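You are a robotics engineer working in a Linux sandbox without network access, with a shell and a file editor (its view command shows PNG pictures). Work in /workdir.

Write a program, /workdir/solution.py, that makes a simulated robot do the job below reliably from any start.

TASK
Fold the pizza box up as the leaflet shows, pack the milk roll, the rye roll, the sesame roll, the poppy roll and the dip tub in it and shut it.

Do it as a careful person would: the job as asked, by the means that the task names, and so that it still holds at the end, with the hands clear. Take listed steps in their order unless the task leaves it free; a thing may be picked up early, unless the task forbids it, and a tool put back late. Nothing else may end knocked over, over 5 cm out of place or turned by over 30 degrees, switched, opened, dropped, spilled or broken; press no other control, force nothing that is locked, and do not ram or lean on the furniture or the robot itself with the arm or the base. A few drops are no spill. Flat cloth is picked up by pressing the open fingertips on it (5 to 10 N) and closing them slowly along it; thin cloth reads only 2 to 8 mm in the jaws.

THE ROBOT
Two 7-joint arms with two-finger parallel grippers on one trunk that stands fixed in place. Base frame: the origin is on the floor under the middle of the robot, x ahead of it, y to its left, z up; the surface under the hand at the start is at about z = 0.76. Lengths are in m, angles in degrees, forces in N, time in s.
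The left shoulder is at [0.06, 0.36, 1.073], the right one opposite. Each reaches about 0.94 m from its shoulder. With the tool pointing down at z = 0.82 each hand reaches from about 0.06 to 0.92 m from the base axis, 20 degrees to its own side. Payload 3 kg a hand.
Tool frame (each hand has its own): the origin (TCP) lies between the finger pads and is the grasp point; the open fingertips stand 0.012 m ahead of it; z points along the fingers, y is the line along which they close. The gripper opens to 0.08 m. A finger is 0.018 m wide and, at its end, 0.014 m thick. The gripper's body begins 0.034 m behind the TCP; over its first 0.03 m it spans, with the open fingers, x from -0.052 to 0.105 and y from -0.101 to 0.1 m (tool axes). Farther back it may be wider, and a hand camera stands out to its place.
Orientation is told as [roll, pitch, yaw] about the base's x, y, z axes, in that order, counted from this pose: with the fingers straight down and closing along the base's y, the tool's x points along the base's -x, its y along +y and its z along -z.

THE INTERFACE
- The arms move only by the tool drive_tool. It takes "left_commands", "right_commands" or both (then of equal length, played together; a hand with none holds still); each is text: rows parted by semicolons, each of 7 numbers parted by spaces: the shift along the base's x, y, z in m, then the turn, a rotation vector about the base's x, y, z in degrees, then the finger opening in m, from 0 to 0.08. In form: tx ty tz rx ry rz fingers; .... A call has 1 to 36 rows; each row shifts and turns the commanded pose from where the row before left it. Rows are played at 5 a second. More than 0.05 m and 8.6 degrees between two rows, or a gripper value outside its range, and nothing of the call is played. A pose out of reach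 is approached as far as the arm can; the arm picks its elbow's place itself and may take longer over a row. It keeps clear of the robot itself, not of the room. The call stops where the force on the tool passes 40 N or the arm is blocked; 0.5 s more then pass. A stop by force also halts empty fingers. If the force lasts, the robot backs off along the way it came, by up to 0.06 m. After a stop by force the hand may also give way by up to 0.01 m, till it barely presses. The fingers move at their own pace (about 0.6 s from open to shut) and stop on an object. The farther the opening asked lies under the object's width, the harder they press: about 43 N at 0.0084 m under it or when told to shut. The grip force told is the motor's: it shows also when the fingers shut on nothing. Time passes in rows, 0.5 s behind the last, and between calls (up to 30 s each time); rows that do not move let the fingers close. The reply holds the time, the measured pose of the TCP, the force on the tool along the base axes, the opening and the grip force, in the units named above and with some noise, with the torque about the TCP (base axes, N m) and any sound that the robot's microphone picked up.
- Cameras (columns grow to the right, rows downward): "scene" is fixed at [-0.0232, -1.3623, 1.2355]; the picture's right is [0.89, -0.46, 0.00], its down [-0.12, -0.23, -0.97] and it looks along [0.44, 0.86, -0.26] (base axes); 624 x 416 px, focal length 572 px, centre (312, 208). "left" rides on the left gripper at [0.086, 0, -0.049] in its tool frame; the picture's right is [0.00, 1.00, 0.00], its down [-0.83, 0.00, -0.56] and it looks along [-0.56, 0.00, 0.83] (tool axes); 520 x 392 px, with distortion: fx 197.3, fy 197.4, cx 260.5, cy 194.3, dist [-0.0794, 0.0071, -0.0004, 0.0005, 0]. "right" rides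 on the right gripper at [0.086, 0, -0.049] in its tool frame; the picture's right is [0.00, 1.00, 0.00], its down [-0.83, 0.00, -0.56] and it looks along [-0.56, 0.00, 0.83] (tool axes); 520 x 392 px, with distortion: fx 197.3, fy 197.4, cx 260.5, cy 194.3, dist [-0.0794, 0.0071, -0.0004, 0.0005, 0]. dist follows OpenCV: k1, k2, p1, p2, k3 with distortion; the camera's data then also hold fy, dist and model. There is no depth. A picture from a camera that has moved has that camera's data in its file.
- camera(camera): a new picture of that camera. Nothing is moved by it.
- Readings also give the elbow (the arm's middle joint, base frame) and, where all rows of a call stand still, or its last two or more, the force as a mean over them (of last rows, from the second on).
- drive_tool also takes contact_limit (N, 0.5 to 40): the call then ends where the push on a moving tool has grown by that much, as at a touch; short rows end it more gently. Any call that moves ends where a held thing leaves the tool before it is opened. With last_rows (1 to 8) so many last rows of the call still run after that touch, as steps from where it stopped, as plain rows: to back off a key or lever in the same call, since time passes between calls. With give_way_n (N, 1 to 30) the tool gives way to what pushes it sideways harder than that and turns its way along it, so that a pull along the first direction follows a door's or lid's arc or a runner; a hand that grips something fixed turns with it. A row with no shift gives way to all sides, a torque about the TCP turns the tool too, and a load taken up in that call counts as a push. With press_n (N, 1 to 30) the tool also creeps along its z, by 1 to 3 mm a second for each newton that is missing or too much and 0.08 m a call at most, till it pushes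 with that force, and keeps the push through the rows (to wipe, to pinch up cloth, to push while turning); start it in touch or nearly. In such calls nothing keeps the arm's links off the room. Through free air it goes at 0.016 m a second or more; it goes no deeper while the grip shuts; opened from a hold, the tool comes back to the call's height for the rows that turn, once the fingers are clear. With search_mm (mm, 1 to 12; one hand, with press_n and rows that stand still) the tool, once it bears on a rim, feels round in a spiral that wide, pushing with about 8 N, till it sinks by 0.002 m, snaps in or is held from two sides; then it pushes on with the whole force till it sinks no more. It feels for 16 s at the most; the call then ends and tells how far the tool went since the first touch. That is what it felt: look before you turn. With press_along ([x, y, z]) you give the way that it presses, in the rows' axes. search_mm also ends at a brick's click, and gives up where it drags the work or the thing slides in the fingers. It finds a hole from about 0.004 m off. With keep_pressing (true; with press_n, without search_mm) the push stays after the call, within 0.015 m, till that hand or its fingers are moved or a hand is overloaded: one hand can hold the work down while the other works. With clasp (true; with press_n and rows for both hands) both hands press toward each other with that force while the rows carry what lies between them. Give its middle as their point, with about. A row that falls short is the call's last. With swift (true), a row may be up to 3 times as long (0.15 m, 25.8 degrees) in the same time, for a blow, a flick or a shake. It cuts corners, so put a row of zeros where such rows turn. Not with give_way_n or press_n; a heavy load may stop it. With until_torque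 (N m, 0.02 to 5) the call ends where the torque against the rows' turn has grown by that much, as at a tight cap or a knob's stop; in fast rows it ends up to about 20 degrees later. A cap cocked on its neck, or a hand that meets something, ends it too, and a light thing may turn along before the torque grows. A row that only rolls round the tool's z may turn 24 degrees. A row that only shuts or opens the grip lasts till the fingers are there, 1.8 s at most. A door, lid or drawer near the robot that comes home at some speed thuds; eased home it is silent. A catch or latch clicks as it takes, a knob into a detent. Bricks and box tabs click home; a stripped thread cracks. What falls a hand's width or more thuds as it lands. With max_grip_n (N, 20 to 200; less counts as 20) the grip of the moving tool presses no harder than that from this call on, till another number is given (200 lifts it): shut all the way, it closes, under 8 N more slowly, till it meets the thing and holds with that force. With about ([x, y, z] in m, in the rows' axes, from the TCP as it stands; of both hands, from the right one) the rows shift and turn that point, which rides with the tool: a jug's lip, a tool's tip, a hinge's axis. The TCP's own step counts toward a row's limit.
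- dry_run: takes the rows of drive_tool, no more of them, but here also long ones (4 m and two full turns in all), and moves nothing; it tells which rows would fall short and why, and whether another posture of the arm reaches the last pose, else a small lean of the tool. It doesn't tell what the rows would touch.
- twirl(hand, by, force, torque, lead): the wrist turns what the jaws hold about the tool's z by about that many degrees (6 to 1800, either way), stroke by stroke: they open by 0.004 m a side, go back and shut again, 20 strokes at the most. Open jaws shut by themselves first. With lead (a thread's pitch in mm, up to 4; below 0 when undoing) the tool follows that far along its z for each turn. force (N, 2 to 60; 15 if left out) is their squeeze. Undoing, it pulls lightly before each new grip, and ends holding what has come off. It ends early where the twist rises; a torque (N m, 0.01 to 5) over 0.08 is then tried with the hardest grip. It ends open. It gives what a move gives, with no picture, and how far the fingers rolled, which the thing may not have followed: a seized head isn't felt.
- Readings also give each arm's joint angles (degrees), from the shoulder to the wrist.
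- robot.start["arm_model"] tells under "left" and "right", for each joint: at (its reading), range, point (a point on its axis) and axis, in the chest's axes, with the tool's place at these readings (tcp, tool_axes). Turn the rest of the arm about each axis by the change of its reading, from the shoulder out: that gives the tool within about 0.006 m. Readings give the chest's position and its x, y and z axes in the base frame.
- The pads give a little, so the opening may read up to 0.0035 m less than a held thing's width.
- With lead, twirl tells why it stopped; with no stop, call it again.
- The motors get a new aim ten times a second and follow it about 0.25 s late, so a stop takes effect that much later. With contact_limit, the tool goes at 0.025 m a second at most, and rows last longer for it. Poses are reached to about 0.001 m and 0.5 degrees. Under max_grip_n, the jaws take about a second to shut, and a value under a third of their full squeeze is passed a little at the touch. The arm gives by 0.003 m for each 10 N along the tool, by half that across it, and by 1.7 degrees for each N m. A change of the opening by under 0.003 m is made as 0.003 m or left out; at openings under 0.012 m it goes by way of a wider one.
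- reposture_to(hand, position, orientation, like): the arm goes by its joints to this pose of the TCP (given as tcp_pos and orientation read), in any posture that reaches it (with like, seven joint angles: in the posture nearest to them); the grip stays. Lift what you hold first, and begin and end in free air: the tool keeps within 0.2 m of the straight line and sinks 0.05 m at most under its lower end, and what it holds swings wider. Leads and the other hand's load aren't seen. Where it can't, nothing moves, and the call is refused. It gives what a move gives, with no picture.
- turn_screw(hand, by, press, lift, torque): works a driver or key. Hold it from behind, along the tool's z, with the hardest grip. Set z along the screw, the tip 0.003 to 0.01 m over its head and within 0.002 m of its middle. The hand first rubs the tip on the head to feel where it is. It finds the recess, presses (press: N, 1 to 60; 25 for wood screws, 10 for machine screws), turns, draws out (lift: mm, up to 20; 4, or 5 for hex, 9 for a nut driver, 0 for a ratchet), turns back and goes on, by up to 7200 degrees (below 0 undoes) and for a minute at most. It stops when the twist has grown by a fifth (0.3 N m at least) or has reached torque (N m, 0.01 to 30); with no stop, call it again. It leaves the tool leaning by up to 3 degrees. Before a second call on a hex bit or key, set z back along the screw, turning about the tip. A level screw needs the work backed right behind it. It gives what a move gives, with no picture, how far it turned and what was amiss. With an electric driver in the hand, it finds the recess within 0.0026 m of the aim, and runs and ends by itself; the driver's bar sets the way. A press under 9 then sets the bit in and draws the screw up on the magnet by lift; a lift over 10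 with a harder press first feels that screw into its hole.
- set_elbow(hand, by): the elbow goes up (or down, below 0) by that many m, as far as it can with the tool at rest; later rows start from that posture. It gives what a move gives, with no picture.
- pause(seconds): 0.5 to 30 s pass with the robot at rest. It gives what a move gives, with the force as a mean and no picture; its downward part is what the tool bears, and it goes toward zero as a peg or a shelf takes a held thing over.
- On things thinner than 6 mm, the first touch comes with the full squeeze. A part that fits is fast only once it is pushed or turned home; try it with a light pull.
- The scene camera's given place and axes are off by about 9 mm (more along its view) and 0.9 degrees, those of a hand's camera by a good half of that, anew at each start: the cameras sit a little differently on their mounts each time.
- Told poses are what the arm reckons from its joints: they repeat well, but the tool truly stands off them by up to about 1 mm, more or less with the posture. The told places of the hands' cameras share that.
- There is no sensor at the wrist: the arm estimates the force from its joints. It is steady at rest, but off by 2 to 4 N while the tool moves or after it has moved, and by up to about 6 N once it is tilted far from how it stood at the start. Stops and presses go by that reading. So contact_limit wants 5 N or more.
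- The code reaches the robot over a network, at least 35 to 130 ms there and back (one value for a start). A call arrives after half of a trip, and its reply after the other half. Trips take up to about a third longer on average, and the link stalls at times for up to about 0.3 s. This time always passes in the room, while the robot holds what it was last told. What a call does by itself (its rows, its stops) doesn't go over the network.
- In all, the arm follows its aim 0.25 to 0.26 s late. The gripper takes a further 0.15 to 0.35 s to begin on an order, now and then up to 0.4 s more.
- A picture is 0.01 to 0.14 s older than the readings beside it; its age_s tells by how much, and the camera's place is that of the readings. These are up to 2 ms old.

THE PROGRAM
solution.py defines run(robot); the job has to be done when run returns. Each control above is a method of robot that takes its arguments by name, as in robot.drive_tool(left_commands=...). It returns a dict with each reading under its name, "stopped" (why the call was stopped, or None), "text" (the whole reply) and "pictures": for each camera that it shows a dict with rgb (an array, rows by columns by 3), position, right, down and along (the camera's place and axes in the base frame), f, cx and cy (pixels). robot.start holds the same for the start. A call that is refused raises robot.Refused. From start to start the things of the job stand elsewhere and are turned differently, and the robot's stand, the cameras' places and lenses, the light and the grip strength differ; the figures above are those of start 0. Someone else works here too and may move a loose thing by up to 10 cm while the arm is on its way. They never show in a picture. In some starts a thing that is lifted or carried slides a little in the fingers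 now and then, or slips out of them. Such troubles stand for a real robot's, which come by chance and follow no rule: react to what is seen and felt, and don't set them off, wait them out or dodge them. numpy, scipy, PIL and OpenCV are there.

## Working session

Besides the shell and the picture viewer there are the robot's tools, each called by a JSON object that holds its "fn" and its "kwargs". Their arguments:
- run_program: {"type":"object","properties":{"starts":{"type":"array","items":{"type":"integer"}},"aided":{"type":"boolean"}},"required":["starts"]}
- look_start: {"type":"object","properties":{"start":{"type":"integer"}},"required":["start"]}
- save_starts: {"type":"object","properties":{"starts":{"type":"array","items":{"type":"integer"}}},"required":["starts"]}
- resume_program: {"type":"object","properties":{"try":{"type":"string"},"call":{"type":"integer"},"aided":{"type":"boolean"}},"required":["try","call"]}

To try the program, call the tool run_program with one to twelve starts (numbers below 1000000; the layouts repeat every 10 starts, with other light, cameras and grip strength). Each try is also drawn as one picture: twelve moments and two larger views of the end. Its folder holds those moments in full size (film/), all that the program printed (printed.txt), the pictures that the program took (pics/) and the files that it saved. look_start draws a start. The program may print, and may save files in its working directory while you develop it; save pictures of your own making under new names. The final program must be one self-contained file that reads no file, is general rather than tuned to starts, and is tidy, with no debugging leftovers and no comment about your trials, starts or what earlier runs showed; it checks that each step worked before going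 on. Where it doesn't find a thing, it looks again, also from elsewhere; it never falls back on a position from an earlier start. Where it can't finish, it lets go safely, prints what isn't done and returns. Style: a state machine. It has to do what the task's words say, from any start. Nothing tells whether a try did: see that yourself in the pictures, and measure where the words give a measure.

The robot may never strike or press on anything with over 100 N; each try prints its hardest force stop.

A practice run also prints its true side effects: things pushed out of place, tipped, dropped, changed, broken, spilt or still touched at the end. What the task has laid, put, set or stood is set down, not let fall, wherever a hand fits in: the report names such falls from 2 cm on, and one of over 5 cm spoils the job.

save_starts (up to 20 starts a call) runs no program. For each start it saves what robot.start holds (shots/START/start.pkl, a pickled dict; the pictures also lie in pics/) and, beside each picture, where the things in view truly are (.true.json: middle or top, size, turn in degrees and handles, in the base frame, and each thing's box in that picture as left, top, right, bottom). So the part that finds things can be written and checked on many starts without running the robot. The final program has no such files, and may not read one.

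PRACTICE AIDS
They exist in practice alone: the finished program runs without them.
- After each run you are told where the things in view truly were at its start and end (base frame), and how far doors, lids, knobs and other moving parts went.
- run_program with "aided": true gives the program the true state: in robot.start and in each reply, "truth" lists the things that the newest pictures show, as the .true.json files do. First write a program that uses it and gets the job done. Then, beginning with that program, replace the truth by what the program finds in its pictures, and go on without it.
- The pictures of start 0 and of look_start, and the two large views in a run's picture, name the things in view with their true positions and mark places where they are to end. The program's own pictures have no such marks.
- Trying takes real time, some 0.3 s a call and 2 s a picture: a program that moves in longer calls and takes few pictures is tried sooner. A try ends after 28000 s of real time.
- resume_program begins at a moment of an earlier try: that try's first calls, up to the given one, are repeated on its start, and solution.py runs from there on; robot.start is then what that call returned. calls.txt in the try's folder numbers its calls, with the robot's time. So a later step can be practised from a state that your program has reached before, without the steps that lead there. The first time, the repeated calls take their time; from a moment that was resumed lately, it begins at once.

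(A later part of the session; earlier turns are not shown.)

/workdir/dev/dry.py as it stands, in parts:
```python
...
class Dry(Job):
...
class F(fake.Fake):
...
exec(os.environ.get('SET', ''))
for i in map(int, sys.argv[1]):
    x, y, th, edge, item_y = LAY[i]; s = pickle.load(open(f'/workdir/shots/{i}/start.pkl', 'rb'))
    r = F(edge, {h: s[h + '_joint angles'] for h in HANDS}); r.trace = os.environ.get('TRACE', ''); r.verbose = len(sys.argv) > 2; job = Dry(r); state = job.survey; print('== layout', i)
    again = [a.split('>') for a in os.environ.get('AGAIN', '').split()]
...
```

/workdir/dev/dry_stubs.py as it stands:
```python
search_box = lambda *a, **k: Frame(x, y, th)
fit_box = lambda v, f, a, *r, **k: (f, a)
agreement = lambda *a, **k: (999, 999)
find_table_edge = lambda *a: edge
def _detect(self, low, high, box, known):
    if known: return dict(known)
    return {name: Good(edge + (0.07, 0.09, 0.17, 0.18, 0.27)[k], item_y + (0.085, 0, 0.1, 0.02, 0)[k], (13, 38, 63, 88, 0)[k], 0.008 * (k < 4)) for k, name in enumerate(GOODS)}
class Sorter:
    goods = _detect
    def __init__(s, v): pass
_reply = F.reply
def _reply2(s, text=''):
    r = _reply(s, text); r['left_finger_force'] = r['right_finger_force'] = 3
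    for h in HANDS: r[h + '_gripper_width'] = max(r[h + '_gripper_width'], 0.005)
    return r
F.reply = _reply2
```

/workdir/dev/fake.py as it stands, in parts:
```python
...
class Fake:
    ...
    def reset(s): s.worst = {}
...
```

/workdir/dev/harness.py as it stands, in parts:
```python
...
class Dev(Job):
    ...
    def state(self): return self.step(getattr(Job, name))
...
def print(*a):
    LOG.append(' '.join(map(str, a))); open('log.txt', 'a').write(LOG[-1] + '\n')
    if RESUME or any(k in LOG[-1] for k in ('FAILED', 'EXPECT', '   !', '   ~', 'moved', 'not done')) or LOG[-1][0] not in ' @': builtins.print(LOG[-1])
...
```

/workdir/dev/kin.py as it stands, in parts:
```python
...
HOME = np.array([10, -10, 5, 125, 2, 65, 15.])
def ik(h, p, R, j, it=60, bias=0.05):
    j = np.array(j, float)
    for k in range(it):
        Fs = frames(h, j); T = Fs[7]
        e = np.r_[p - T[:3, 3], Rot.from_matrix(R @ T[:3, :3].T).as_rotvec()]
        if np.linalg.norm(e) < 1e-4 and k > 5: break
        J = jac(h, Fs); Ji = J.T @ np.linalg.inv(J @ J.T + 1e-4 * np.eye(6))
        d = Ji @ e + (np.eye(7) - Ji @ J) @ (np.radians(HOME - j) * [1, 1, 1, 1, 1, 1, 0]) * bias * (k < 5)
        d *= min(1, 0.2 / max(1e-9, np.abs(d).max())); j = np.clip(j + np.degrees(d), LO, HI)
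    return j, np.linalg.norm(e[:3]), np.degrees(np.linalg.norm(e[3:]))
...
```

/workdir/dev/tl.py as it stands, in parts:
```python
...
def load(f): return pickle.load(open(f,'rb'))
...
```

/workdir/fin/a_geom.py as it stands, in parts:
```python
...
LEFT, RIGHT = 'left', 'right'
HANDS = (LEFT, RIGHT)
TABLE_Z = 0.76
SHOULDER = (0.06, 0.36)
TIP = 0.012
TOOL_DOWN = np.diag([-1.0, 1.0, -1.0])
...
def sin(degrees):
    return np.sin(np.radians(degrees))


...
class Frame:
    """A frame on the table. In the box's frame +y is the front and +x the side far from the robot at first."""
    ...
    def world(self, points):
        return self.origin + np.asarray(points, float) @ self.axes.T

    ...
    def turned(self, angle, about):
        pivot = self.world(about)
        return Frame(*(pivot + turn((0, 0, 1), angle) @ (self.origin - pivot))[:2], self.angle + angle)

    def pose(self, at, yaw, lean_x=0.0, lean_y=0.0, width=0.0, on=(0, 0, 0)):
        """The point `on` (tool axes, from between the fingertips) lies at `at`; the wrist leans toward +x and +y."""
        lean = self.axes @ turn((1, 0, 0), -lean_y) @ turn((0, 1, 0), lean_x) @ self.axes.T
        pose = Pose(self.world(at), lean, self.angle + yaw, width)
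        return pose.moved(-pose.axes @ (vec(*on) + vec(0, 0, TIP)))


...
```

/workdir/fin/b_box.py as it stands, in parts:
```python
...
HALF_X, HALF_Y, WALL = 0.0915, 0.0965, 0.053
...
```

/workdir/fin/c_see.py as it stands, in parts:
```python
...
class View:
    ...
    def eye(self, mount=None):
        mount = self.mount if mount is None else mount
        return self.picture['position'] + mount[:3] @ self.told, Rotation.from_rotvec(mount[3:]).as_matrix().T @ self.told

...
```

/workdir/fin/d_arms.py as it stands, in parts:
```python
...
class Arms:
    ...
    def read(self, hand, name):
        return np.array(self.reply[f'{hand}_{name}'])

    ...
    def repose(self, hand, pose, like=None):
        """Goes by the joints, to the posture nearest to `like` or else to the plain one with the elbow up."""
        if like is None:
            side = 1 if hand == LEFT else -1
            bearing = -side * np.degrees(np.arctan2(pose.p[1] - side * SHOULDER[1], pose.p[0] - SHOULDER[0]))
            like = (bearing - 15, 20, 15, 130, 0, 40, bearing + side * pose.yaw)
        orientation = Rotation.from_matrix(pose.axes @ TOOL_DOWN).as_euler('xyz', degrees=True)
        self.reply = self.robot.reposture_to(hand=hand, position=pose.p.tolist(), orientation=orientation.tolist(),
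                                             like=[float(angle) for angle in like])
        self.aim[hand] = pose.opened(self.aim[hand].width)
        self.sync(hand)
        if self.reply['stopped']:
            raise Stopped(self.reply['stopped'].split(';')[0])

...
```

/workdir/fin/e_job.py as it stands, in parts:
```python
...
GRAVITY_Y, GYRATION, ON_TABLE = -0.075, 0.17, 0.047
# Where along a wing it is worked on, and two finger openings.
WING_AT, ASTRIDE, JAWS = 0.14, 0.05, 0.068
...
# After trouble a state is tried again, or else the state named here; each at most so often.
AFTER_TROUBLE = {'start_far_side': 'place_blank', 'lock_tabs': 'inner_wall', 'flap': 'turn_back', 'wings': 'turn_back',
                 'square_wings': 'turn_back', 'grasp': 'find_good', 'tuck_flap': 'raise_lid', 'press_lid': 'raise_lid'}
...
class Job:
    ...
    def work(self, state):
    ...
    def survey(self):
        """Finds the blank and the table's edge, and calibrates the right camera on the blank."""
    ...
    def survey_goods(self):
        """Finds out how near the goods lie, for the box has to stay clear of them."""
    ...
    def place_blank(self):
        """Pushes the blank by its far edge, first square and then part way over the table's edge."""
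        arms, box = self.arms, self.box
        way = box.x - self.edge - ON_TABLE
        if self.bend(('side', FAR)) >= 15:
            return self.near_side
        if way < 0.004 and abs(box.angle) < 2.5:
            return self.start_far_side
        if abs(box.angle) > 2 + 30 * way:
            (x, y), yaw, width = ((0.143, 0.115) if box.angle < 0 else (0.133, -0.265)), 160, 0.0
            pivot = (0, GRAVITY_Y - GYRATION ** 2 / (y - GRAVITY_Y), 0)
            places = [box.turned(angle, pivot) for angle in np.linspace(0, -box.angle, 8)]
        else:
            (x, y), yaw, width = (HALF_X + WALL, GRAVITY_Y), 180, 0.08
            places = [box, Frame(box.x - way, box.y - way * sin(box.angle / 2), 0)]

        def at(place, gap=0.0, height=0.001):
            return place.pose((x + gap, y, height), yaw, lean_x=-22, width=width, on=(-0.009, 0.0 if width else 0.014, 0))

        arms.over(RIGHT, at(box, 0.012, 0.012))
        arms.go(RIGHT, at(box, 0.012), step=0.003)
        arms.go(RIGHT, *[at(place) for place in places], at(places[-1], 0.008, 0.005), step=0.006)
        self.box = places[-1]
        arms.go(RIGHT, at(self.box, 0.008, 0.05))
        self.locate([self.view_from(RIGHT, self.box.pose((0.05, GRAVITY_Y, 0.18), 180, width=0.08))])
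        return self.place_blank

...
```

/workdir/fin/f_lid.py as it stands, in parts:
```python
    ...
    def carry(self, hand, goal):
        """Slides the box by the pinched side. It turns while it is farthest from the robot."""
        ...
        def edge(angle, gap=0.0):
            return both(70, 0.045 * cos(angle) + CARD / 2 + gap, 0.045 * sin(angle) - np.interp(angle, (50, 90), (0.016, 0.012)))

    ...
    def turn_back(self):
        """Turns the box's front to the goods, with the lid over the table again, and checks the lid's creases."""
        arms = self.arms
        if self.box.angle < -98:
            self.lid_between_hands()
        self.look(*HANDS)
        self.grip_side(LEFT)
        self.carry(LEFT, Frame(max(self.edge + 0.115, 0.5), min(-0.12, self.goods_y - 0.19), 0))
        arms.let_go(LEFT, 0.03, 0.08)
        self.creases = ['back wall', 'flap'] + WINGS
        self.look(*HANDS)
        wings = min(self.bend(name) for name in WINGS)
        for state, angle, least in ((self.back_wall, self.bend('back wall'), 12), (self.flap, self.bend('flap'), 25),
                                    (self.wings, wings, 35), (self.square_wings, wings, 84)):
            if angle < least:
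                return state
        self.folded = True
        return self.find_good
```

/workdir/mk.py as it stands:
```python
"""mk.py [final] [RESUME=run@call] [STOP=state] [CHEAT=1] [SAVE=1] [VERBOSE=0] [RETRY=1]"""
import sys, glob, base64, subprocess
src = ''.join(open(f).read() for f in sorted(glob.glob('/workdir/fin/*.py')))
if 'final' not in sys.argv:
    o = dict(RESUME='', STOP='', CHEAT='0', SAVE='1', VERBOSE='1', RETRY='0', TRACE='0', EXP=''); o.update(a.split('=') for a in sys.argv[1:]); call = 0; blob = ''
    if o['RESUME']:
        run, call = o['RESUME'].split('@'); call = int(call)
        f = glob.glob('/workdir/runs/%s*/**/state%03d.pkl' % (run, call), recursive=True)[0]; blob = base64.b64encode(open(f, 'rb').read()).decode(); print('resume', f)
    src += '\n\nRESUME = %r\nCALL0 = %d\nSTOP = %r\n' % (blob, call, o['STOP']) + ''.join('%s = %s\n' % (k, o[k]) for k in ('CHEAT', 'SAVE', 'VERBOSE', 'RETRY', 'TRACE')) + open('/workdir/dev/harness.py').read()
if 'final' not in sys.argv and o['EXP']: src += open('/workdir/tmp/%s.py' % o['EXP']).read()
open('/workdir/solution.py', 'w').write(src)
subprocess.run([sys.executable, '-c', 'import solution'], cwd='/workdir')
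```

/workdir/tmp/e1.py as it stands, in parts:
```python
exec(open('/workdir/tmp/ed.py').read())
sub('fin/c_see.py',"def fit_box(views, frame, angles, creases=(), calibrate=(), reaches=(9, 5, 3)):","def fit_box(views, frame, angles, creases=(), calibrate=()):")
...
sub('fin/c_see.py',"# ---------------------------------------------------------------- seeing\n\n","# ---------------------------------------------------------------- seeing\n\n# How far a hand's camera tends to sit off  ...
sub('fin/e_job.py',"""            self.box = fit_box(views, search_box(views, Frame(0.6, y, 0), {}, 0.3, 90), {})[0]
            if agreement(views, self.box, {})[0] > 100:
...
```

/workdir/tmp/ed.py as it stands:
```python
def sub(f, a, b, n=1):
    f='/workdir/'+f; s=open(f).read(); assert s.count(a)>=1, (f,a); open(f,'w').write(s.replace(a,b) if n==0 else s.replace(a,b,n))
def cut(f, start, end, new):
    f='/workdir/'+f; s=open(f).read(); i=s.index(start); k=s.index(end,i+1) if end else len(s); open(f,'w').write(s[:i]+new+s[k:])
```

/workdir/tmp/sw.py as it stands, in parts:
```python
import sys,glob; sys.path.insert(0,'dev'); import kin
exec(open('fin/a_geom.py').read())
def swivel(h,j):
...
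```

```bash
cd /workdir; python - <<'E'
exec(open('/workdir/tmp/ed.py').read())
sub('dev/kin.py',"def ik(h, p, R, j, it=60, bias=0.05):\n","""def ik(h, p, R, j, it=60, bias=0.05):
    a = ik0(h, p, R, j, it, bias)
    if a[1] < 0.001 and a[2] < 1: return a
    b = ik0(h, p, R, j, 40, 0, 3e-3, 36)
    return b if b[1] < a[1] + 0.02 else a
def ik0(h, p, R, j, it=60, bias=0.05, damp=1e-4, lo4=6):
    LO = globals()['LO'].copy(); LO[3] = lo4
""")
sub('dev/kin.py',"1e-4 * np.eye(6)","damp * np.eye(6)")
E
cat > dev/grid.py <<'E'
"""Dry runs over a grid of plausible layouts; lists the distinct findings."""
import sys, os, re, io, contextlib, collections, multiprocessing as mp
src = open('/workdir/dev/dry.py').read(); exec(src[:src.index('for i in map')])
def one(L):
    global x, y, th, edge, item_y
    dx, dy, bx, by, th, gy = L; x, y, edge, item_y = bx + dx, by + dy, .4 + dx, gy + dy
    s = pickle.load(open('/workdir/shots/0/start.pkl', 'rb'))
    r = F(edge, {h: s[h + '_joint angles'] for h in HANDS}); job = Dry(r); state = job.survey; out = []
    while state:
        name = state.__name__; state = state()
        out += [(name, k, v[1], v[0]) for k, v in r.worst.items() if v[0] < {'m': 2, 'g': 5, 'e': -1.5, 't': 5}[k[0]] and name not in ('inner_wall', 'lock_tabs')]; r.reset()
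        if name == os.environ.get('STOP'): break
    return L, out
DX = eval(os.environ.get('DX', '(-.05, 0, .05, .1)')); DY = eval(os.environ.get('DY', '(0, -.05, -.1, -.15)'))
G = [(dx, dy, *b) for dx in DX for dy in DY for b in ((.63, -.15, -30, .16), (.63, -.2, 30, .11))]
with mp.Pool(2) as P: R = P.map(one, G)
D = collections.defaultdict(dict)
for L, out in R:
    for name, k, where, v in out:
        key = '%g,%g%s' % (L[0] * 100, L[1] * 100, '+-'[L[4] < 0]); d = D[name, k]; d[key] = min(d.get(key, (999,)), (round(v), where))
for (name, k), d in D.items(): print(name, k, min(d.values())[1], ' '.join('%s:%d' % (a, b[0]) for a, b in d.items()))
E
time OMP_NUM_THREADS=1 python dev/grid.py
```

```text
start_far_side gap link7/shoulder start_far_side+23 -5,-15+:-2
near_side gap link7/base fold_side+14<near_side+3 -5,-15+:-26
stow errl  set_down+9<stow+7 0,-15+:-24 5,-15+:-36 10,-10+:-32 10,-15-:-32 10,-15+:-68
place_blank errr  place_blank+20 5,0-:-13 5,0+:-24 5,-5+:-25 5,-10+:-30 5,-15+:-39 10,0-:-59 10,0+:-73 10,-5-:-45 10,-5+:-75 10,-10-:-33 10,-10+:-80 10,-15-:-25 10,-15+:-88
place_blank mr j4 place_blank+21 5,0-:-9 5,0+:-10 5,-5+:-9 5,-10+:-9 10,0+:-8 10,-5+:1 10,-10+:-1 10,-15+:-7
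front_ears errl  fold_ear+14<fold_ears+5 5,-15+:-15 10,-10+:-10 10,-15-:-10 10,-15+:-43
front_ears ml j4 fold_ear+15<fold_ears+5 5,-15+:-10 10,-15+:2
square_sides errl  square_sides+8 5,-15+:-22 10,-10+:-20 10,-15-:-20 10,-15+:-54
square_sides ml j4 square_sides+8 5,-15+:0
grasp errl  sight+2<sight_box+1 5,-15+:-11 10,-10+:-6 10,-15-:-6 10,-15+:-42
start_far_side errl  start_far_side+5 10,-15+:-20
far_side errl  far_side+1 10,-15+:-23
back_ears errl  stand_aside+2<shift_blank+5 10,-15+:-21
back_ears ml j4 stand_aside+2<shift_blank+5 10,-15+:-2
find_good errl  find_good+5 10,-15+:-24
grasp ml j4 sight+2<grasp+11 10,-15+:-10
raise_lid errl  look+8<raise_lid+4 10,-15+:-25
real	2m13.443s
user	4m19.705s
sys	0m0.124s
```

```bash
cd /workdir; python - <<'E'
exec(open('/workdir/tmp/ed.py').read())
sub('fin/e_job.py',"""        if abs(box.angle) > 2 + 30 * way:
            (x, y), yaw, width = ((0.143, 0.115) if box.angle < 0 else (0.133, -0.265)), 160, 0.0
            pivot = (0, GRAVITY_Y - GYRATION ** 2 / (y - GRAVITY_Y), 0)
            places = [box.turned(angle, pivot) for angle in np.linspace(0, -box.angle, 8)]
        else:
            (x, y), yaw, width = (HALF_X + WALL, GRAVITY_Y), 180, 0.08
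            places = [box, Frame(box.x - way, box.y - way * sin(box.angle / 2), 0)]
""","""        corner = (0.143, 0.115) if box.angle < 0 else (0.133, -0.265)
        too_far = np.linalg.norm(box.world((*corner, 0))[:2] - RIGHT_SHOULDER) - PUSH_REACH
        (x, y), yaw, width = (HALF_X + WALL, GRAVITY_Y), 180, 0.08
        if abs(box.angle) < 2 + 30 * way:
            places = [box, Frame(box.x - way, box.y - way * sin(box.angle / 2), 0)]
        elif too_far > 0:
            places = [box, Frame(*box.world((-1.2 * too_far - 0.01, 0, 0))[:2], box.angle)]
        else:
            (x, y), yaw, width = corner, 160, 0.0
            pivot = (0, GRAVITY_Y - GYRATION ** 2 / (y - GRAVITY_Y), 0)
            places = [box.turned(angle, pivot) for angle in np.linspace(0, -box.angle, 8)]
""")
sub('fin/e_job.py','"""Pushes the blank by its far edge, first square and then part way over the table\'s edge."""','"""Pushes the blank by its far edge: till its corner is in reach, then square, then part way over the table\'s edge."""')
sub('fin/e_job.py',"# Where along a wing it is worked on","# How far from its shoulder the right hand can push the blank.\nPUSH_REACH = 0.82\n# Where along a wing it is worked on")
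sub('fin/a_geom.py',"SHOULDER = (0.06, 0.36)\n","SHOULDERS = {LEFT: (0.06, 0.36), RIGHT: (0.06, -0.36)}\n")
sub('fin/e_job.py',"RIGHT_SHOULDER","SHOULDERS[RIGHT]")
sub('fin/d_arms.py',"""            side = 1 if hand == LEFT else -1
            bearing = -side * np.degrees(np.arctan2(pose.p[1] - side * SHOULDER[1], pose.p[0] - SHOULDER[0]))
""","""            side, (x, y) = 1 if hand == LEFT else -1, pose.p[:2] - SHOULDERS[hand]
            bearing = -side * np.degrees(np.arctan2(y, x))
""")
sub('fin/f_lid.py',"""        self.carry(LEFT, Frame(max(self.edge + 0.115, 0.5), min(-0.12, self.goods_y - 0.19), 0))
""","""        for room in (0.19, 0.172):
            self.carry(LEFT, Frame(max(self.edge + 0.11, 0.5), min(-0.105, self.goods_y - room), 0))
""")
E
grep -n "SHOULDER" fin/*.py dev/*.py; OMP_NUM_THREADS=1 python dev/dry.py 0123456789 | grep -v -E "^(inner_wall|lock_tabs|time)" | cut -c1-200; time DX="(0,.05,.1)" DY="(0,-.05,-.15)" OMP_NUM_THREADS=1 python dev/grid.py
```

```text
fin/a_geom.py:14:SHOULDERS = {LEFT: (0.06, 0.36), RIGHT: (0.06, -0.36)}
fin/d_arms.py:90:            side, (x, y) = 1 if hand == LEFT else -1, pose.p[:2] - SHOULDERS[hand]
fin/e_job.py:173:        too_far = np.linalg.norm(box.world((*corner, 0))[:2] - SHOULDERS[RIGHT]) - PUSH_REACH
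== layout 0
== layout 1
flap         | ml=8(j4 flap+13)
== layout 2
flap         | ml=8(j4 flap+13)
== layout 3
flap         | ml=8(j4 flap+13)
== layout 4
== layout 5
flap         | ml=8(j4 flap+13)
== layout 6
flap         | ml=8(j4 flap+13)
== layout 7
flap         | ml=8(j4 flap+13)
== layout 8
flap         | ml=8(j4 flap+13)
== layout 9
flap         | ml=8(j4 flap+13)
near_side gap link7/shoulder near_side+4 0,-15+:1
start_far_side errl  start_far_side+5 5,-15+:-20 10,-15+:-67
far_side errl  far_side+1 5,-15+:-8 10,-15+:-67
back_ears errl  stand_aside+2<shift_blank+5 5,-15+:-24 10,-15+:-65
back_ears ml j4 stand_aside+2<shift_blank+5 5,-15+:1 10,-15+:2
front_ears errl  fold_ear+14<fold_ears+5 5,-15+:-15 10,-15-:-10 10,-15+:-43
front_ears ml j4 fold_ear+15<fold_ears+5 5,-15+:-10 10,-15+:2
square_sides errl  square_sides+8 5,-15+:-22 10,-15-:-20 10,-15+:-54
square_sides ml j4 square_sides+8 5,-15+:0
stow errl  set_down+11<stow+7 5,-15+:-21 10,-15-:-17 10,-15+:-52
stow ml j4 set_down+9<stow+7 5,-15+:0
place_blank errr  place_blank+24 10,0+:-22
start_far_side gap hand/fore2 start_far_side+20 10,-15+:-3
near_side errl  fold_side+17<near_side+3 10,-15+:-32
far_side ml j4 far_side+1 10,-15+:2
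grasp errl  sight+2<sight_box+1 10,-15+:-27
find_good errl  find_good+5 10,-15+:-6
raise_lid errl  look+8<raise_lid+4 10,-15+:-8
real	1m18.814s
user	2m29.936s
sys	0m0.062s
```

```bash
cd /workdir; cat > tmp/x14.py <<'E'

def exp(job):
    global PUSH_REACH
    job.survey(); job.survey_goods(); box = job.box
    corner = (0.143, 0.115) if box.angle < 0 else (0.133, -0.265)
    PUSH_REACH = np.linalg.norm(box.world((*corner, 0))[:2] - SHOULDERS[RIGHT]) - 0.055
    job.work(job.place_blank)
E
python mk.py VERBOSE=0 RETRY=1 EXP=x14 STOP=start_far_side SAVE=0
```

```text
(no output)
```

{"fn": "run_program", "kwargs": {"starts": [1041,1049,1046], "aided": true}}

```text
start 1041: the program ran to its end; ended at 57 s after 35 calls; force stops 0; side effects: none; picture: runs/092_start1041/film.png
truly, at the start (base frame, m): pizza box middle [0.627, -0.153, 0.761], turned 165.0 degrees; milk roll middle [0.487, 0.222, 0.782], turned -90.0 degrees; pizza box inside top [0.627, -0.155, 0.763], turned 165.0 degrees; rye roll middle [0.487, 0.138, 0.781], turned -65.0 degrees; sesame roll middle [0.573, 0.222, 0.781], turned -40.0 degrees; poppy roll middle [0.573, 0.138, 0.781], turned -15.0 degrees; dip tub middle [0.671, 0.11, 0.773], turned -81.0 degrees; pizza box back wall middle [0.596, -0.273, 0.761], turned to -0.0 degrees (shut 90.0, open 0.0); pizza box left side middle [0.741, -0.183, 0.761], turned to 0.0 degrees (shut 90.0, open 0.0); pizza box left back ear middle [0.711, -0.302, 0.761], turned to 0.0 degrees (shut 90.0, open 0.0); pizza box right side middle [0.513, -0.124, 0.761], turned to 0.0 degrees (shut 90.0, open 0.0); pizza box right back ear middle [0.482, -0.242, 0.761], turned to 0.0 degrees (shut 90.0, open 0.0); pizza box lid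 middle [0.567, -0.387, 0.761], turned to 0.0 degrees (shut 90.0, open 0.0); pizza box front wall middle [0.658, -0.034, 0.761], turned to -0.0 degrees (shut 90.0, open 0.0); pizza box left lid wing middle [0.67, -0.417, 0.761], turned to 0.0 degrees (shut 90.0, open 0.0); pizza box left front ear middle [0.772, -0.064, 0.761], turned to -0.0 degrees (shut 90.0, open 0.0)
truly, at the end (base frame, m): pizza box middle [0.447, -0.133, 0.762], turned -179.0 degrees; milk roll middle [0.487, 0.222, 0.782], turned -90.0 degrees; pizza box inside top [0.447, -0.134, 0.763], turned -179.0 degrees; rye roll middle [0.487, 0.138, 0.781], turned -65.0 degrees; sesame roll middle [0.573, 0.222, 0.781], turned -40.0 degrees; poppy roll middle [0.573, 0.138, 0.781], turned -15.0 degrees; dip tub middle [0.671, 0.11, 0.773], turned -81.0 degrees; pizza box back wall middle [0.449, -0.256, 0.762], turned to -0.0 degrees (shut 90.0, open 0.0); pizza box left back ear middle [0.567, -0.253, 0.762], turned to 0.0 degrees (shut 90.0, open 0.0); pizza box left side middle [0.565, -0.131, 0.762], turned to -0.1 degrees (shut 90.0, open 0.0); pizza box right back ear middle [0.331, -0.257, 0.762], turned to 0.0 degrees (shut 90.0, open 0.0); pizza box lid middle [0.451, -0.374, 0.762], turned to 0.0 degrees (shut 90.0, open 0.0); pizza box left lid wing middle [0.559, -0.376, 0.762], turned to 0.0 degrees (shut 90.0, open 0.0); pizza box right side middle [0.328, -0.135, 0.761], turned to 0.0 degrees (shut 90.0, open 0.0); pizza box front wall middle [0.445, -0.009, 0.762], turned to 0.0 degrees (shut 90.0, open 0.0); pizza box left front ear middle [0.563, -0.008, 0.762], turned to 0.1 degrees (shut 90.0, open 0.0)
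truly, parts that move: pizza box back wall turns from 90 (shut) to 0 (open) degrees: -0 at the start, -0 to -0 on the way, -0 at the end; pizza box left side turns from 90 (shut) to 0 (open) degrees: 0 at the start, -0.1 to 0 on the way, -0.1 at the end; pizza box left back ear turns from 90 (shut) to 0 (open) degrees: 0 at the start, 0 to 0 on the way, 0 at the end; pizza box right side turns from 90 (shut) to 0 (open) degrees: 0 at the start, 0 to 0 on the way, 0 at the end; pizza box right back ear turns from 90 (shut) to 0 (open) degrees: 0 at the start, 0 to 0 on the way, 0 at the end; pizza box lid turns from 90 (shut) to 0 (open) degrees: 0 at the start, 0 to 0 on the way, 0 at the end; pizza box front wall turns from 90 (shut) to 0 (open) degrees: -0 at the start, -0 to -0 on the way, 0 at the end; pizza box left lid wing turns from 90 (shut) to 0 (open) degrees: 0 at the start, 0 to 0 on the way, 0 at the end

start 1049: the program ran to its end; ended at 58 s after 35 calls; force stops 0; side effects: none; picture: runs/092_start1049/film.png
truly, at the start (base frame, m): pizza box middle [0.676, -0.15, 0.761], turned -165.0 degrees; milk roll middle [0.584, 0.204, 0.782], turned -92.0 degrees; pizza box inside top [0.676, -0.152, 0.763], turned -165.0 degrees; rye roll middle [0.581, 0.12, 0.781], turned -67.0 degrees; sesame roll middle [0.67, 0.201, 0.781], turned -42.0 degrees; poppy roll middle [0.667, 0.117, 0.781], turned -17.0 degrees; dip tub middle [0.766, 0.132, 0.773], turned -91.0 degrees; bread board middle [0.626, 0.161, 0.764], turned -92.0 degrees; pizza box right side middle [0.562, -0.182, 0.761], turned to 0.0 degrees (shut 90.0, open 0.0); pizza box right front ear middle [0.529, -0.063, 0.761], turned to -0.0 degrees (shut 90.0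, open 0.0); pizza box right back ear middle [0.595, -0.3, 0.761], turned to 0.0 degrees (shut 90.0, open 0.0); pizza box front wall middle [0.643, -0.031, 0.761], turned to -0.0 degrees (shut 90.0, open 0.0); pizza box wall top middle [0.635, -0.002, 0.761], turned to -0.0 degrees (shut 90.0, open 0.0); pizza box back wall middle [0.709, -0.269, 0.761], turned to -0.0 degrees (shut 90.0, open 0.0); pizza box inner wall middle [0.627, 0.026, 0.761], turned to -0.0 degrees (shut 90.0, open 0.0); pizza box left side middle [0.79, -0.119, 0.761], turned to 0.0 degrees (shut 90.0, open 0.0)
truly, at the end (base frame, m): pizza box middle [0.547, -0.173, 0.762], turned -179.0 degrees; milk roll middle [0.584, 0.204, 0.782], turned -92.0 degrees; pizza box inside top [0.547, -0.175, 0.763], turned -179.0 degrees; rye roll middle [0.581, 0.12, 0.781], turned -67.0 degrees; sesame roll middle [0.67, 0.201, 0.781], turned -42.0 degrees; poppy roll middle [0.667, 0.117, 0.781], turned -17.0 degrees; dip tub middle [0.766, 0.132, 0.773], turned -91.0 degrees; pizza box back wall middle [0.549, -0.296, 0.762], turned to -0.0 degrees (shut 90.0, open 0.0); pizza box left back ear middle [0.667, -0.294, 0.762], turned to 0.0 degrees (shut 90.0, open 0.0); pizza box left side middle [0.665, -0.171, 0.762], turned to -0.1 degrees (shut 90.0, open 0.0); pizza box lid middle [0.551, -0.414, 0.762], turned to 0.0 degrees (shut 90.0, open 0.0); pizza box right back ear middle [0.431, -0.298, 0.761], turned to 0.0 degrees (shut 90.0, open 0.0); pizza box left lid wing middle [0.659, -0.416, 0.762], turned to -0.0 degrees (shut 90.0, open 0.0); pizza box right side middle [0.429, -0.175, 0.761], turned to 0.0 degrees (shut 90.0, open 0.0); pizza box front wall middle [0.545, -0.05, 0.762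], turned to 0.0 degrees (shut 90.0, open 0.0); pizza box left front ear middle [0.663, -0.049, 0.762], turned to 0.0 degrees (shut 90.0, open 0.0)
truly, parts that move: pizza box right side turns from 90 (shut) to 0 (open) degrees: 0 at the start, 0 to 0 on the way, 0 at the end; pizza box right front ear turns from 90 (shut) to 0 (open) degrees: -0 at the start, -0 to -0 on the way, -0 at the end; pizza box right back ear turns from 90 (shut) to 0 (open) degrees: 0 at the start, 0 to 0 on the way, 0 at the end; pizza box front wall turns from 90 (shut) to 0 (open) degrees: -0 at the start, -0 to -0 on the way, 0 at the end; pizza box wall top turns from 90 (shut) to 0 (open) degrees: -0 at the start, -0 to -0 on the way, -0 at the end; pizza box back wall turns from 90 (shut) to 0 (open) degrees: -0 at the start, -0 to -0 on the way, -0 at the end; pizza box inner wall turns from 90 (shut) to 0 (open) degrees: -0 at the start, -0 to -0 on the way, -0 at the end; pizza box left side turns from 90 (shut) to 0 (open) degrees: 0 at the start, -0.1 to 0 on the way, -0.1 at the end

start 1046: the program ran to its end; ended at 107 s after 82 calls; force stops 0; side effects: roll box on the floor; picture: runs/092_start1046/film.png
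truly, at the start (base frame, m): pizza box middle [0.552, -0.187, 0.761], turned 150.0 degrees; milk roll middle [0.435, 0.242, 0.782], turned -88.0 degrees; pizza box inside top [0.551, -0.189, 0.763], turned 150.0 degrees; rye roll middle [0.439, 0.158, 0.781], turned -63.0 degrees; sesame roll middle [0.521, 0.246, 0.781], turned -38.0 degrees; poppy roll middle [0.525, 0.162, 0.781], turned -13.0 degrees; dip tub middle [0.625, 0.14, 0.773], turned -90.0 degrees; pizza box leaflet middle [0.78, 0.26, 0.893], turned -75.0 degrees; pizza box back wall middle [0.491, -0.295, 0.761], turned to -0.0 degrees (shut 90.0, open 0.0); pizza box right side middle [0.449, -0.129, 0.761], turned to 0.0 degrees (shut 90.0, open 0.0); pizza box right back ear middle [0.389, -0.236, 0.761], turned to 0.0 degrees (shut 90.0, open 0.0); pizza box left side middle [0.655, -0.246, 0.761], turned to 0.0 degrees (shut 90.0, open 0.0); pizza box left back ear middle [0.595, -0.352, 0.761], turned to 0.0 degrees (shut 90.0, open 0.0); bread board middle [0.48, 0.202, 0.764], turned -88.0 degrees; pizza box front wall middle [0.613, -0.08, 0.761], turned to -0.0 degrees (shut 90.0, open 0.0); pizza box lid middle [0.433, -0.397, 0.761], turned to 0.0 degrees (shut 90.0, open 0.0)
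truly, at the end (base frame, m): pizza box middle [0.197, -0.395, 0.002], turned -18.0 degrees; milk roll middle [0.435, 0.242, 0.782], turned -88.0 degrees; pizza box inside top [0.197, -0.397, 0.0], turned -18.0 degrees; rye roll middle [0.439, 0.158, 0.781], turned -63.0 degrees; sesame roll middle [0.521, 0.246, 0.781], turned -38.0 degrees; poppy roll middle [0.525, 0.162, 0.781], turned -13.0 degrees; dip tub middle [0.625, 0.14, 0.773], turned -90.0 degrees; bread board middle [0.48, 0.202, 0.764], turned -88.0 degrees; pizza box leaflet middle [0.78, 0.26, 0.893], turned -75.0 degrees
truly, parts that move: pizza box back wall turns from 90 (shut) to 0 (open) degrees: -0 at the start, -0 to -0 on the way, -0 at the end; pizza box right side turns from 90 (shut) to 0 (open) degrees: 0 at the start, 0 to 0 on the way, 0 at the end; pizza box right back ear turns from 90 (shut) to 0 (open) degrees: 0 at the start, 0 to 0 on the way, 0 at the end; pizza box left side turns from 90 (shut) to 0 (open) degrees: 0 at the start, -0.5 to 0 on the way, -0.5 at the end; pizza box left back ear turns from 90 (shut) to 0 (open) degrees: 0 at the start, 0 to 0 on the way, 0 at the end; pizza box front wall turns from 90 (shut) to 0 (open) degrees: -0 at the start, -0 to -0 on the way, 0 at the end; pizza box lid turns from 90 (shut) to 0 (open) degrees: 0 at the start, 0 to 0 on the way, 0 at the end; pizza box right front ear turns from 90 (shut) to 0 (open) degrees: -0 at the start, -0 to -0 on the way, 0 at the end
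   ~ 41 heard: thud, thud, thud
place_blank: the box does not look as it should
   ! refused 43 place_blank reposture_to right it found no way there; nothing moved [[12.2, -22.3, 8.7, 135.5, 3.6, 66.6, 18.8], [-119.0, 47.9, 121.3, 170.3, -51.9, 53.7, -39.4]]
place_blank: the box does not look as it should
   ! refused 47 place_blank reposture_to right it found no way there; nothing moved [[12.2, -22.3, 8.7, 135.5, 3.6, 66.6, 18.8], [-119.3, 47.6, 121.8, 170.3, -51.4, 53.6, -40.0]]
place_blank: the box does not look as it should
   ! refused 51 place_blank reposture_to right it found no way there; nothing moved [[12.2, -22.3, 8.7, 135.5, 3.6, 66.6, 18.8], [-119.3, 47.5, 121.8, 170.3, -51.4, 53.5, -39.9]]
place_blank: the box does not look as it should
   ! refused 55 place_blank reposture_to right it found no way there; nothing moved [[12.2, -22.3, 8.7, 135.5, 3.6, 66.6, 18.8], [-119.6, 47.7, 122.0, 170.4, -51.4, 53.6, -40.1]]
place_blank: the box does not look as it should
   ! refused 59 place_blank reposture_to right it found no way there; nothing moved [[12.2, -22.3, 8.7, 135.5, 3.6, 66.6, 18.8], [-119.5, 47.8, 121.9, 170.4, -51.4, 53.7, -40.1]]
place_blank: the box does not look as it should
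   ! refused 63 place_blank reposture_to right it found no way there; nothing moved [[12.2, -22.3, 8.7, 135.5, 3.6, 66.6, 18.8], [-119.3, 47.6, 121.8, 170.3, -51.4, 53.5, -40.0]]
place_blank: the box does not look as it should
   ! refused 67 place_blank reposture_to right it found no way there; nothing moved [[12.2, -22.3, 8.7, 135.5, 3.6, 66.6, 18.8], [-119.4, 47.4, 121.8, 170.3, -51.4, 53.4, -40.1]]
place_blank: the box does not look as it should
   ! refused 71 place_blank reposture_to right it found no way there; nothing moved [[12.2, -22.3, 8.7, 135.5, 3.6, 66.6, 18.8], [-119.6, 47.7, 122.0, 170.4, -51.3, 53.6, -40.1]]
place_blank: the box does not look as it should
Not done: folding the box, packing the milk roll, packing the rye roll, packing the sesame roll, packing the poppy roll, packing the dip tub, shutting the box
```

```bash
cd /workdir; for r in $(ls -d runs/*_start104[169]); do echo $r; cat $r/log.txt; done
```

```text
runs/092_start1041
@0 survey
   look 14 (0.627 -0.153 -14.7) err 0.1 0.3 0.2 1051/1064 | 
@14 survey_goods
   see 16 None False 5
@17 place_blank
   look 23 (0.552 -0.137 -13.2) err -0.3 0.1 -0.1 188/188 | 
@23 place_blank
   look 29 (0.495 -0.132 -2.3) err -0.3 0.6 -0.2 157/157 | 
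@29 place_blank
   look 35 (0.447 -0.133 0.9) err -0.6 0.1 -0.1 137/137 | 
@35 place_blank
@35 start_far_side
runs/092_start1046
@0 survey
   look 14 (0.552 -0.187 -29.7) err -0.4 -1.1 0.2 971/1068 | 
@14 survey_goods
   see 16 None False 5
@17 place_blank
   look 23 (0.485 -0.152 -28.2) err -0.3 0.2 -0.2 158/158 | 
@23 place_blank
   look 29 (0.470 -0.146 -27.2) err -0.6 -0.1 -0.3 151/151 | 
@29 place_blank
   look 36 (0.358 -0.125 -4.1) err -0.9 -0.7 0.1 119/123 | 
@36 place_blank
   ~ 41 heard: thud, thud, thud
   look 42 (0.197 -0.395 162.0) err -54.0 -300.9 -162.0 0/122 | 
place_blank: the box does not look as it should
   ! refused 43 place_blank reposture_to right it found no way there; nothing moved [[12.2, -22.3, 8.7, 135.5, 3.6, 66.6, 18.8], [-119.0, 47.9, 121.3, 170.3, -51.9, 53.7, -39.4]]
   look 44 (0.197 -0.395 162.0) err -54.0 -300.9 -162.0 0/69 | 
place_blank: the box does not look as it should
   ! refused 47 place_blank reposture_to right it found no way there; nothing moved [[12.2, -22.3, 8.7, 135.5, 3.6, 66.6, 18.8], [-119.3, 47.6, 121.8, 170.3, -51.4, 53.6, -40.0]]
   look 48 (0.197 -0.395 162.0) err -54.0 -300.9 -162.0 0/69 | 
place_blank: the box does not look as it should
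   ! refused 51 place_blank reposture_to right it found no way there; nothing moved [[12.2, -22.3, 8.7, 135.5, 3.6, 66.6, 18.8], [-119.3, 47.5, 121.8, 170.3, -51.4, 53.5, -39.9]]
   look 52 (0.197 -0.395 162.0) err -54.0 -300.9 -162.0 0/69 | 
place_blank: the box does not look as it should
   ! refused 55 place_blank reposture_to right it found no way there; nothing moved [[12.2, -22.3, 8.7, 135.5, 3.6, 66.6, 18.8], [-119.6, 47.7, 122.0, 170.4, -51.4, 53.6, -40.1]]
   look 56 (0.197 -0.395 162.0) err -54.0 -300.9 -162.0 0/69 | 
place_blank: the box does not look as it should
   ! refused 59 place_blank reposture_to right it found no way there; nothing moved [[12.2, -22.3, 8.7, 135.5, 3.6, 66.6, 18.8], [-119.5, 47.8, 121.9, 170.4, -51.4, 53.7, -40.1]]
   look 60 (0.197 -0.395 162.0) err -54.0 -300.9 -162.0 0/68 | 
place_blank: the box does not look as it should
   ! refused 63 place_blank reposture_to right it found no way there; nothing moved [[12.2, -22.3, 8.7, 135.5, 3.6, 66.6, 18.8], [-119.3, 47.6, 121.8, 170.3, -51.4, 53.5, -40.0]]
   look 64 (0.197 -0.395 162.0) err -54.0 -300.9 -162.0 0/69 | 
place_blank: the box does not look as it should
   ! refused 67 place_blank reposture_to right it found no way there; nothing moved [[12.2, -22.3, 8.7, 135.5, 3.6, 66.6, 18.8], [-119.4, 47.4, 121.8, 170.3, -51.4, 53.4, -40.1]]
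   look 68 (0.197 -0.395 162.0) err -54.0 -300.9 -162.0 0/69 | 
place_blank: the box does not look as it should
   ! refused 71 place_blank reposture_to right it found no way there; nothing moved [[12.2, -22.3, 8.7, 135.5, 3.6, 66.6, 18.8], [-119.6, 47.7, 122.0, 170.4, -51.3, 53.6, -40.1]]
   look 72 (0.197 -0.395 162.0) err -54.0 -300.9 -162.0 0/68 | 
place_blank: the box does not look as it should
Not done: folding the box, packing the milk roll, packing the rye roll, packing the sesame roll, packing the poppy roll, packing the dip tub, shutting the box
runs/092_start1049
@0 survey
   look 14 (0.676 -0.150 15.2) err -0.5 -1.0 0.2 1094/1114 | 
@14 survey_goods
   see 16 None False 5
@17 place_blank
   look 23 (0.603 -0.173 16.1) err -0.7 -1.5 0.0 189/191 | 
@23 place_blank
   look 29 (0.574 -0.172 2.0) err -0.3 -1.8 -0.3 148/148 | 
@29 place_blank
   look 35 (0.547 -0.173 0.9) err -0.6 -1.5 -0.2 136/138 | 
@35 place_blank
@35 start_far_side
```

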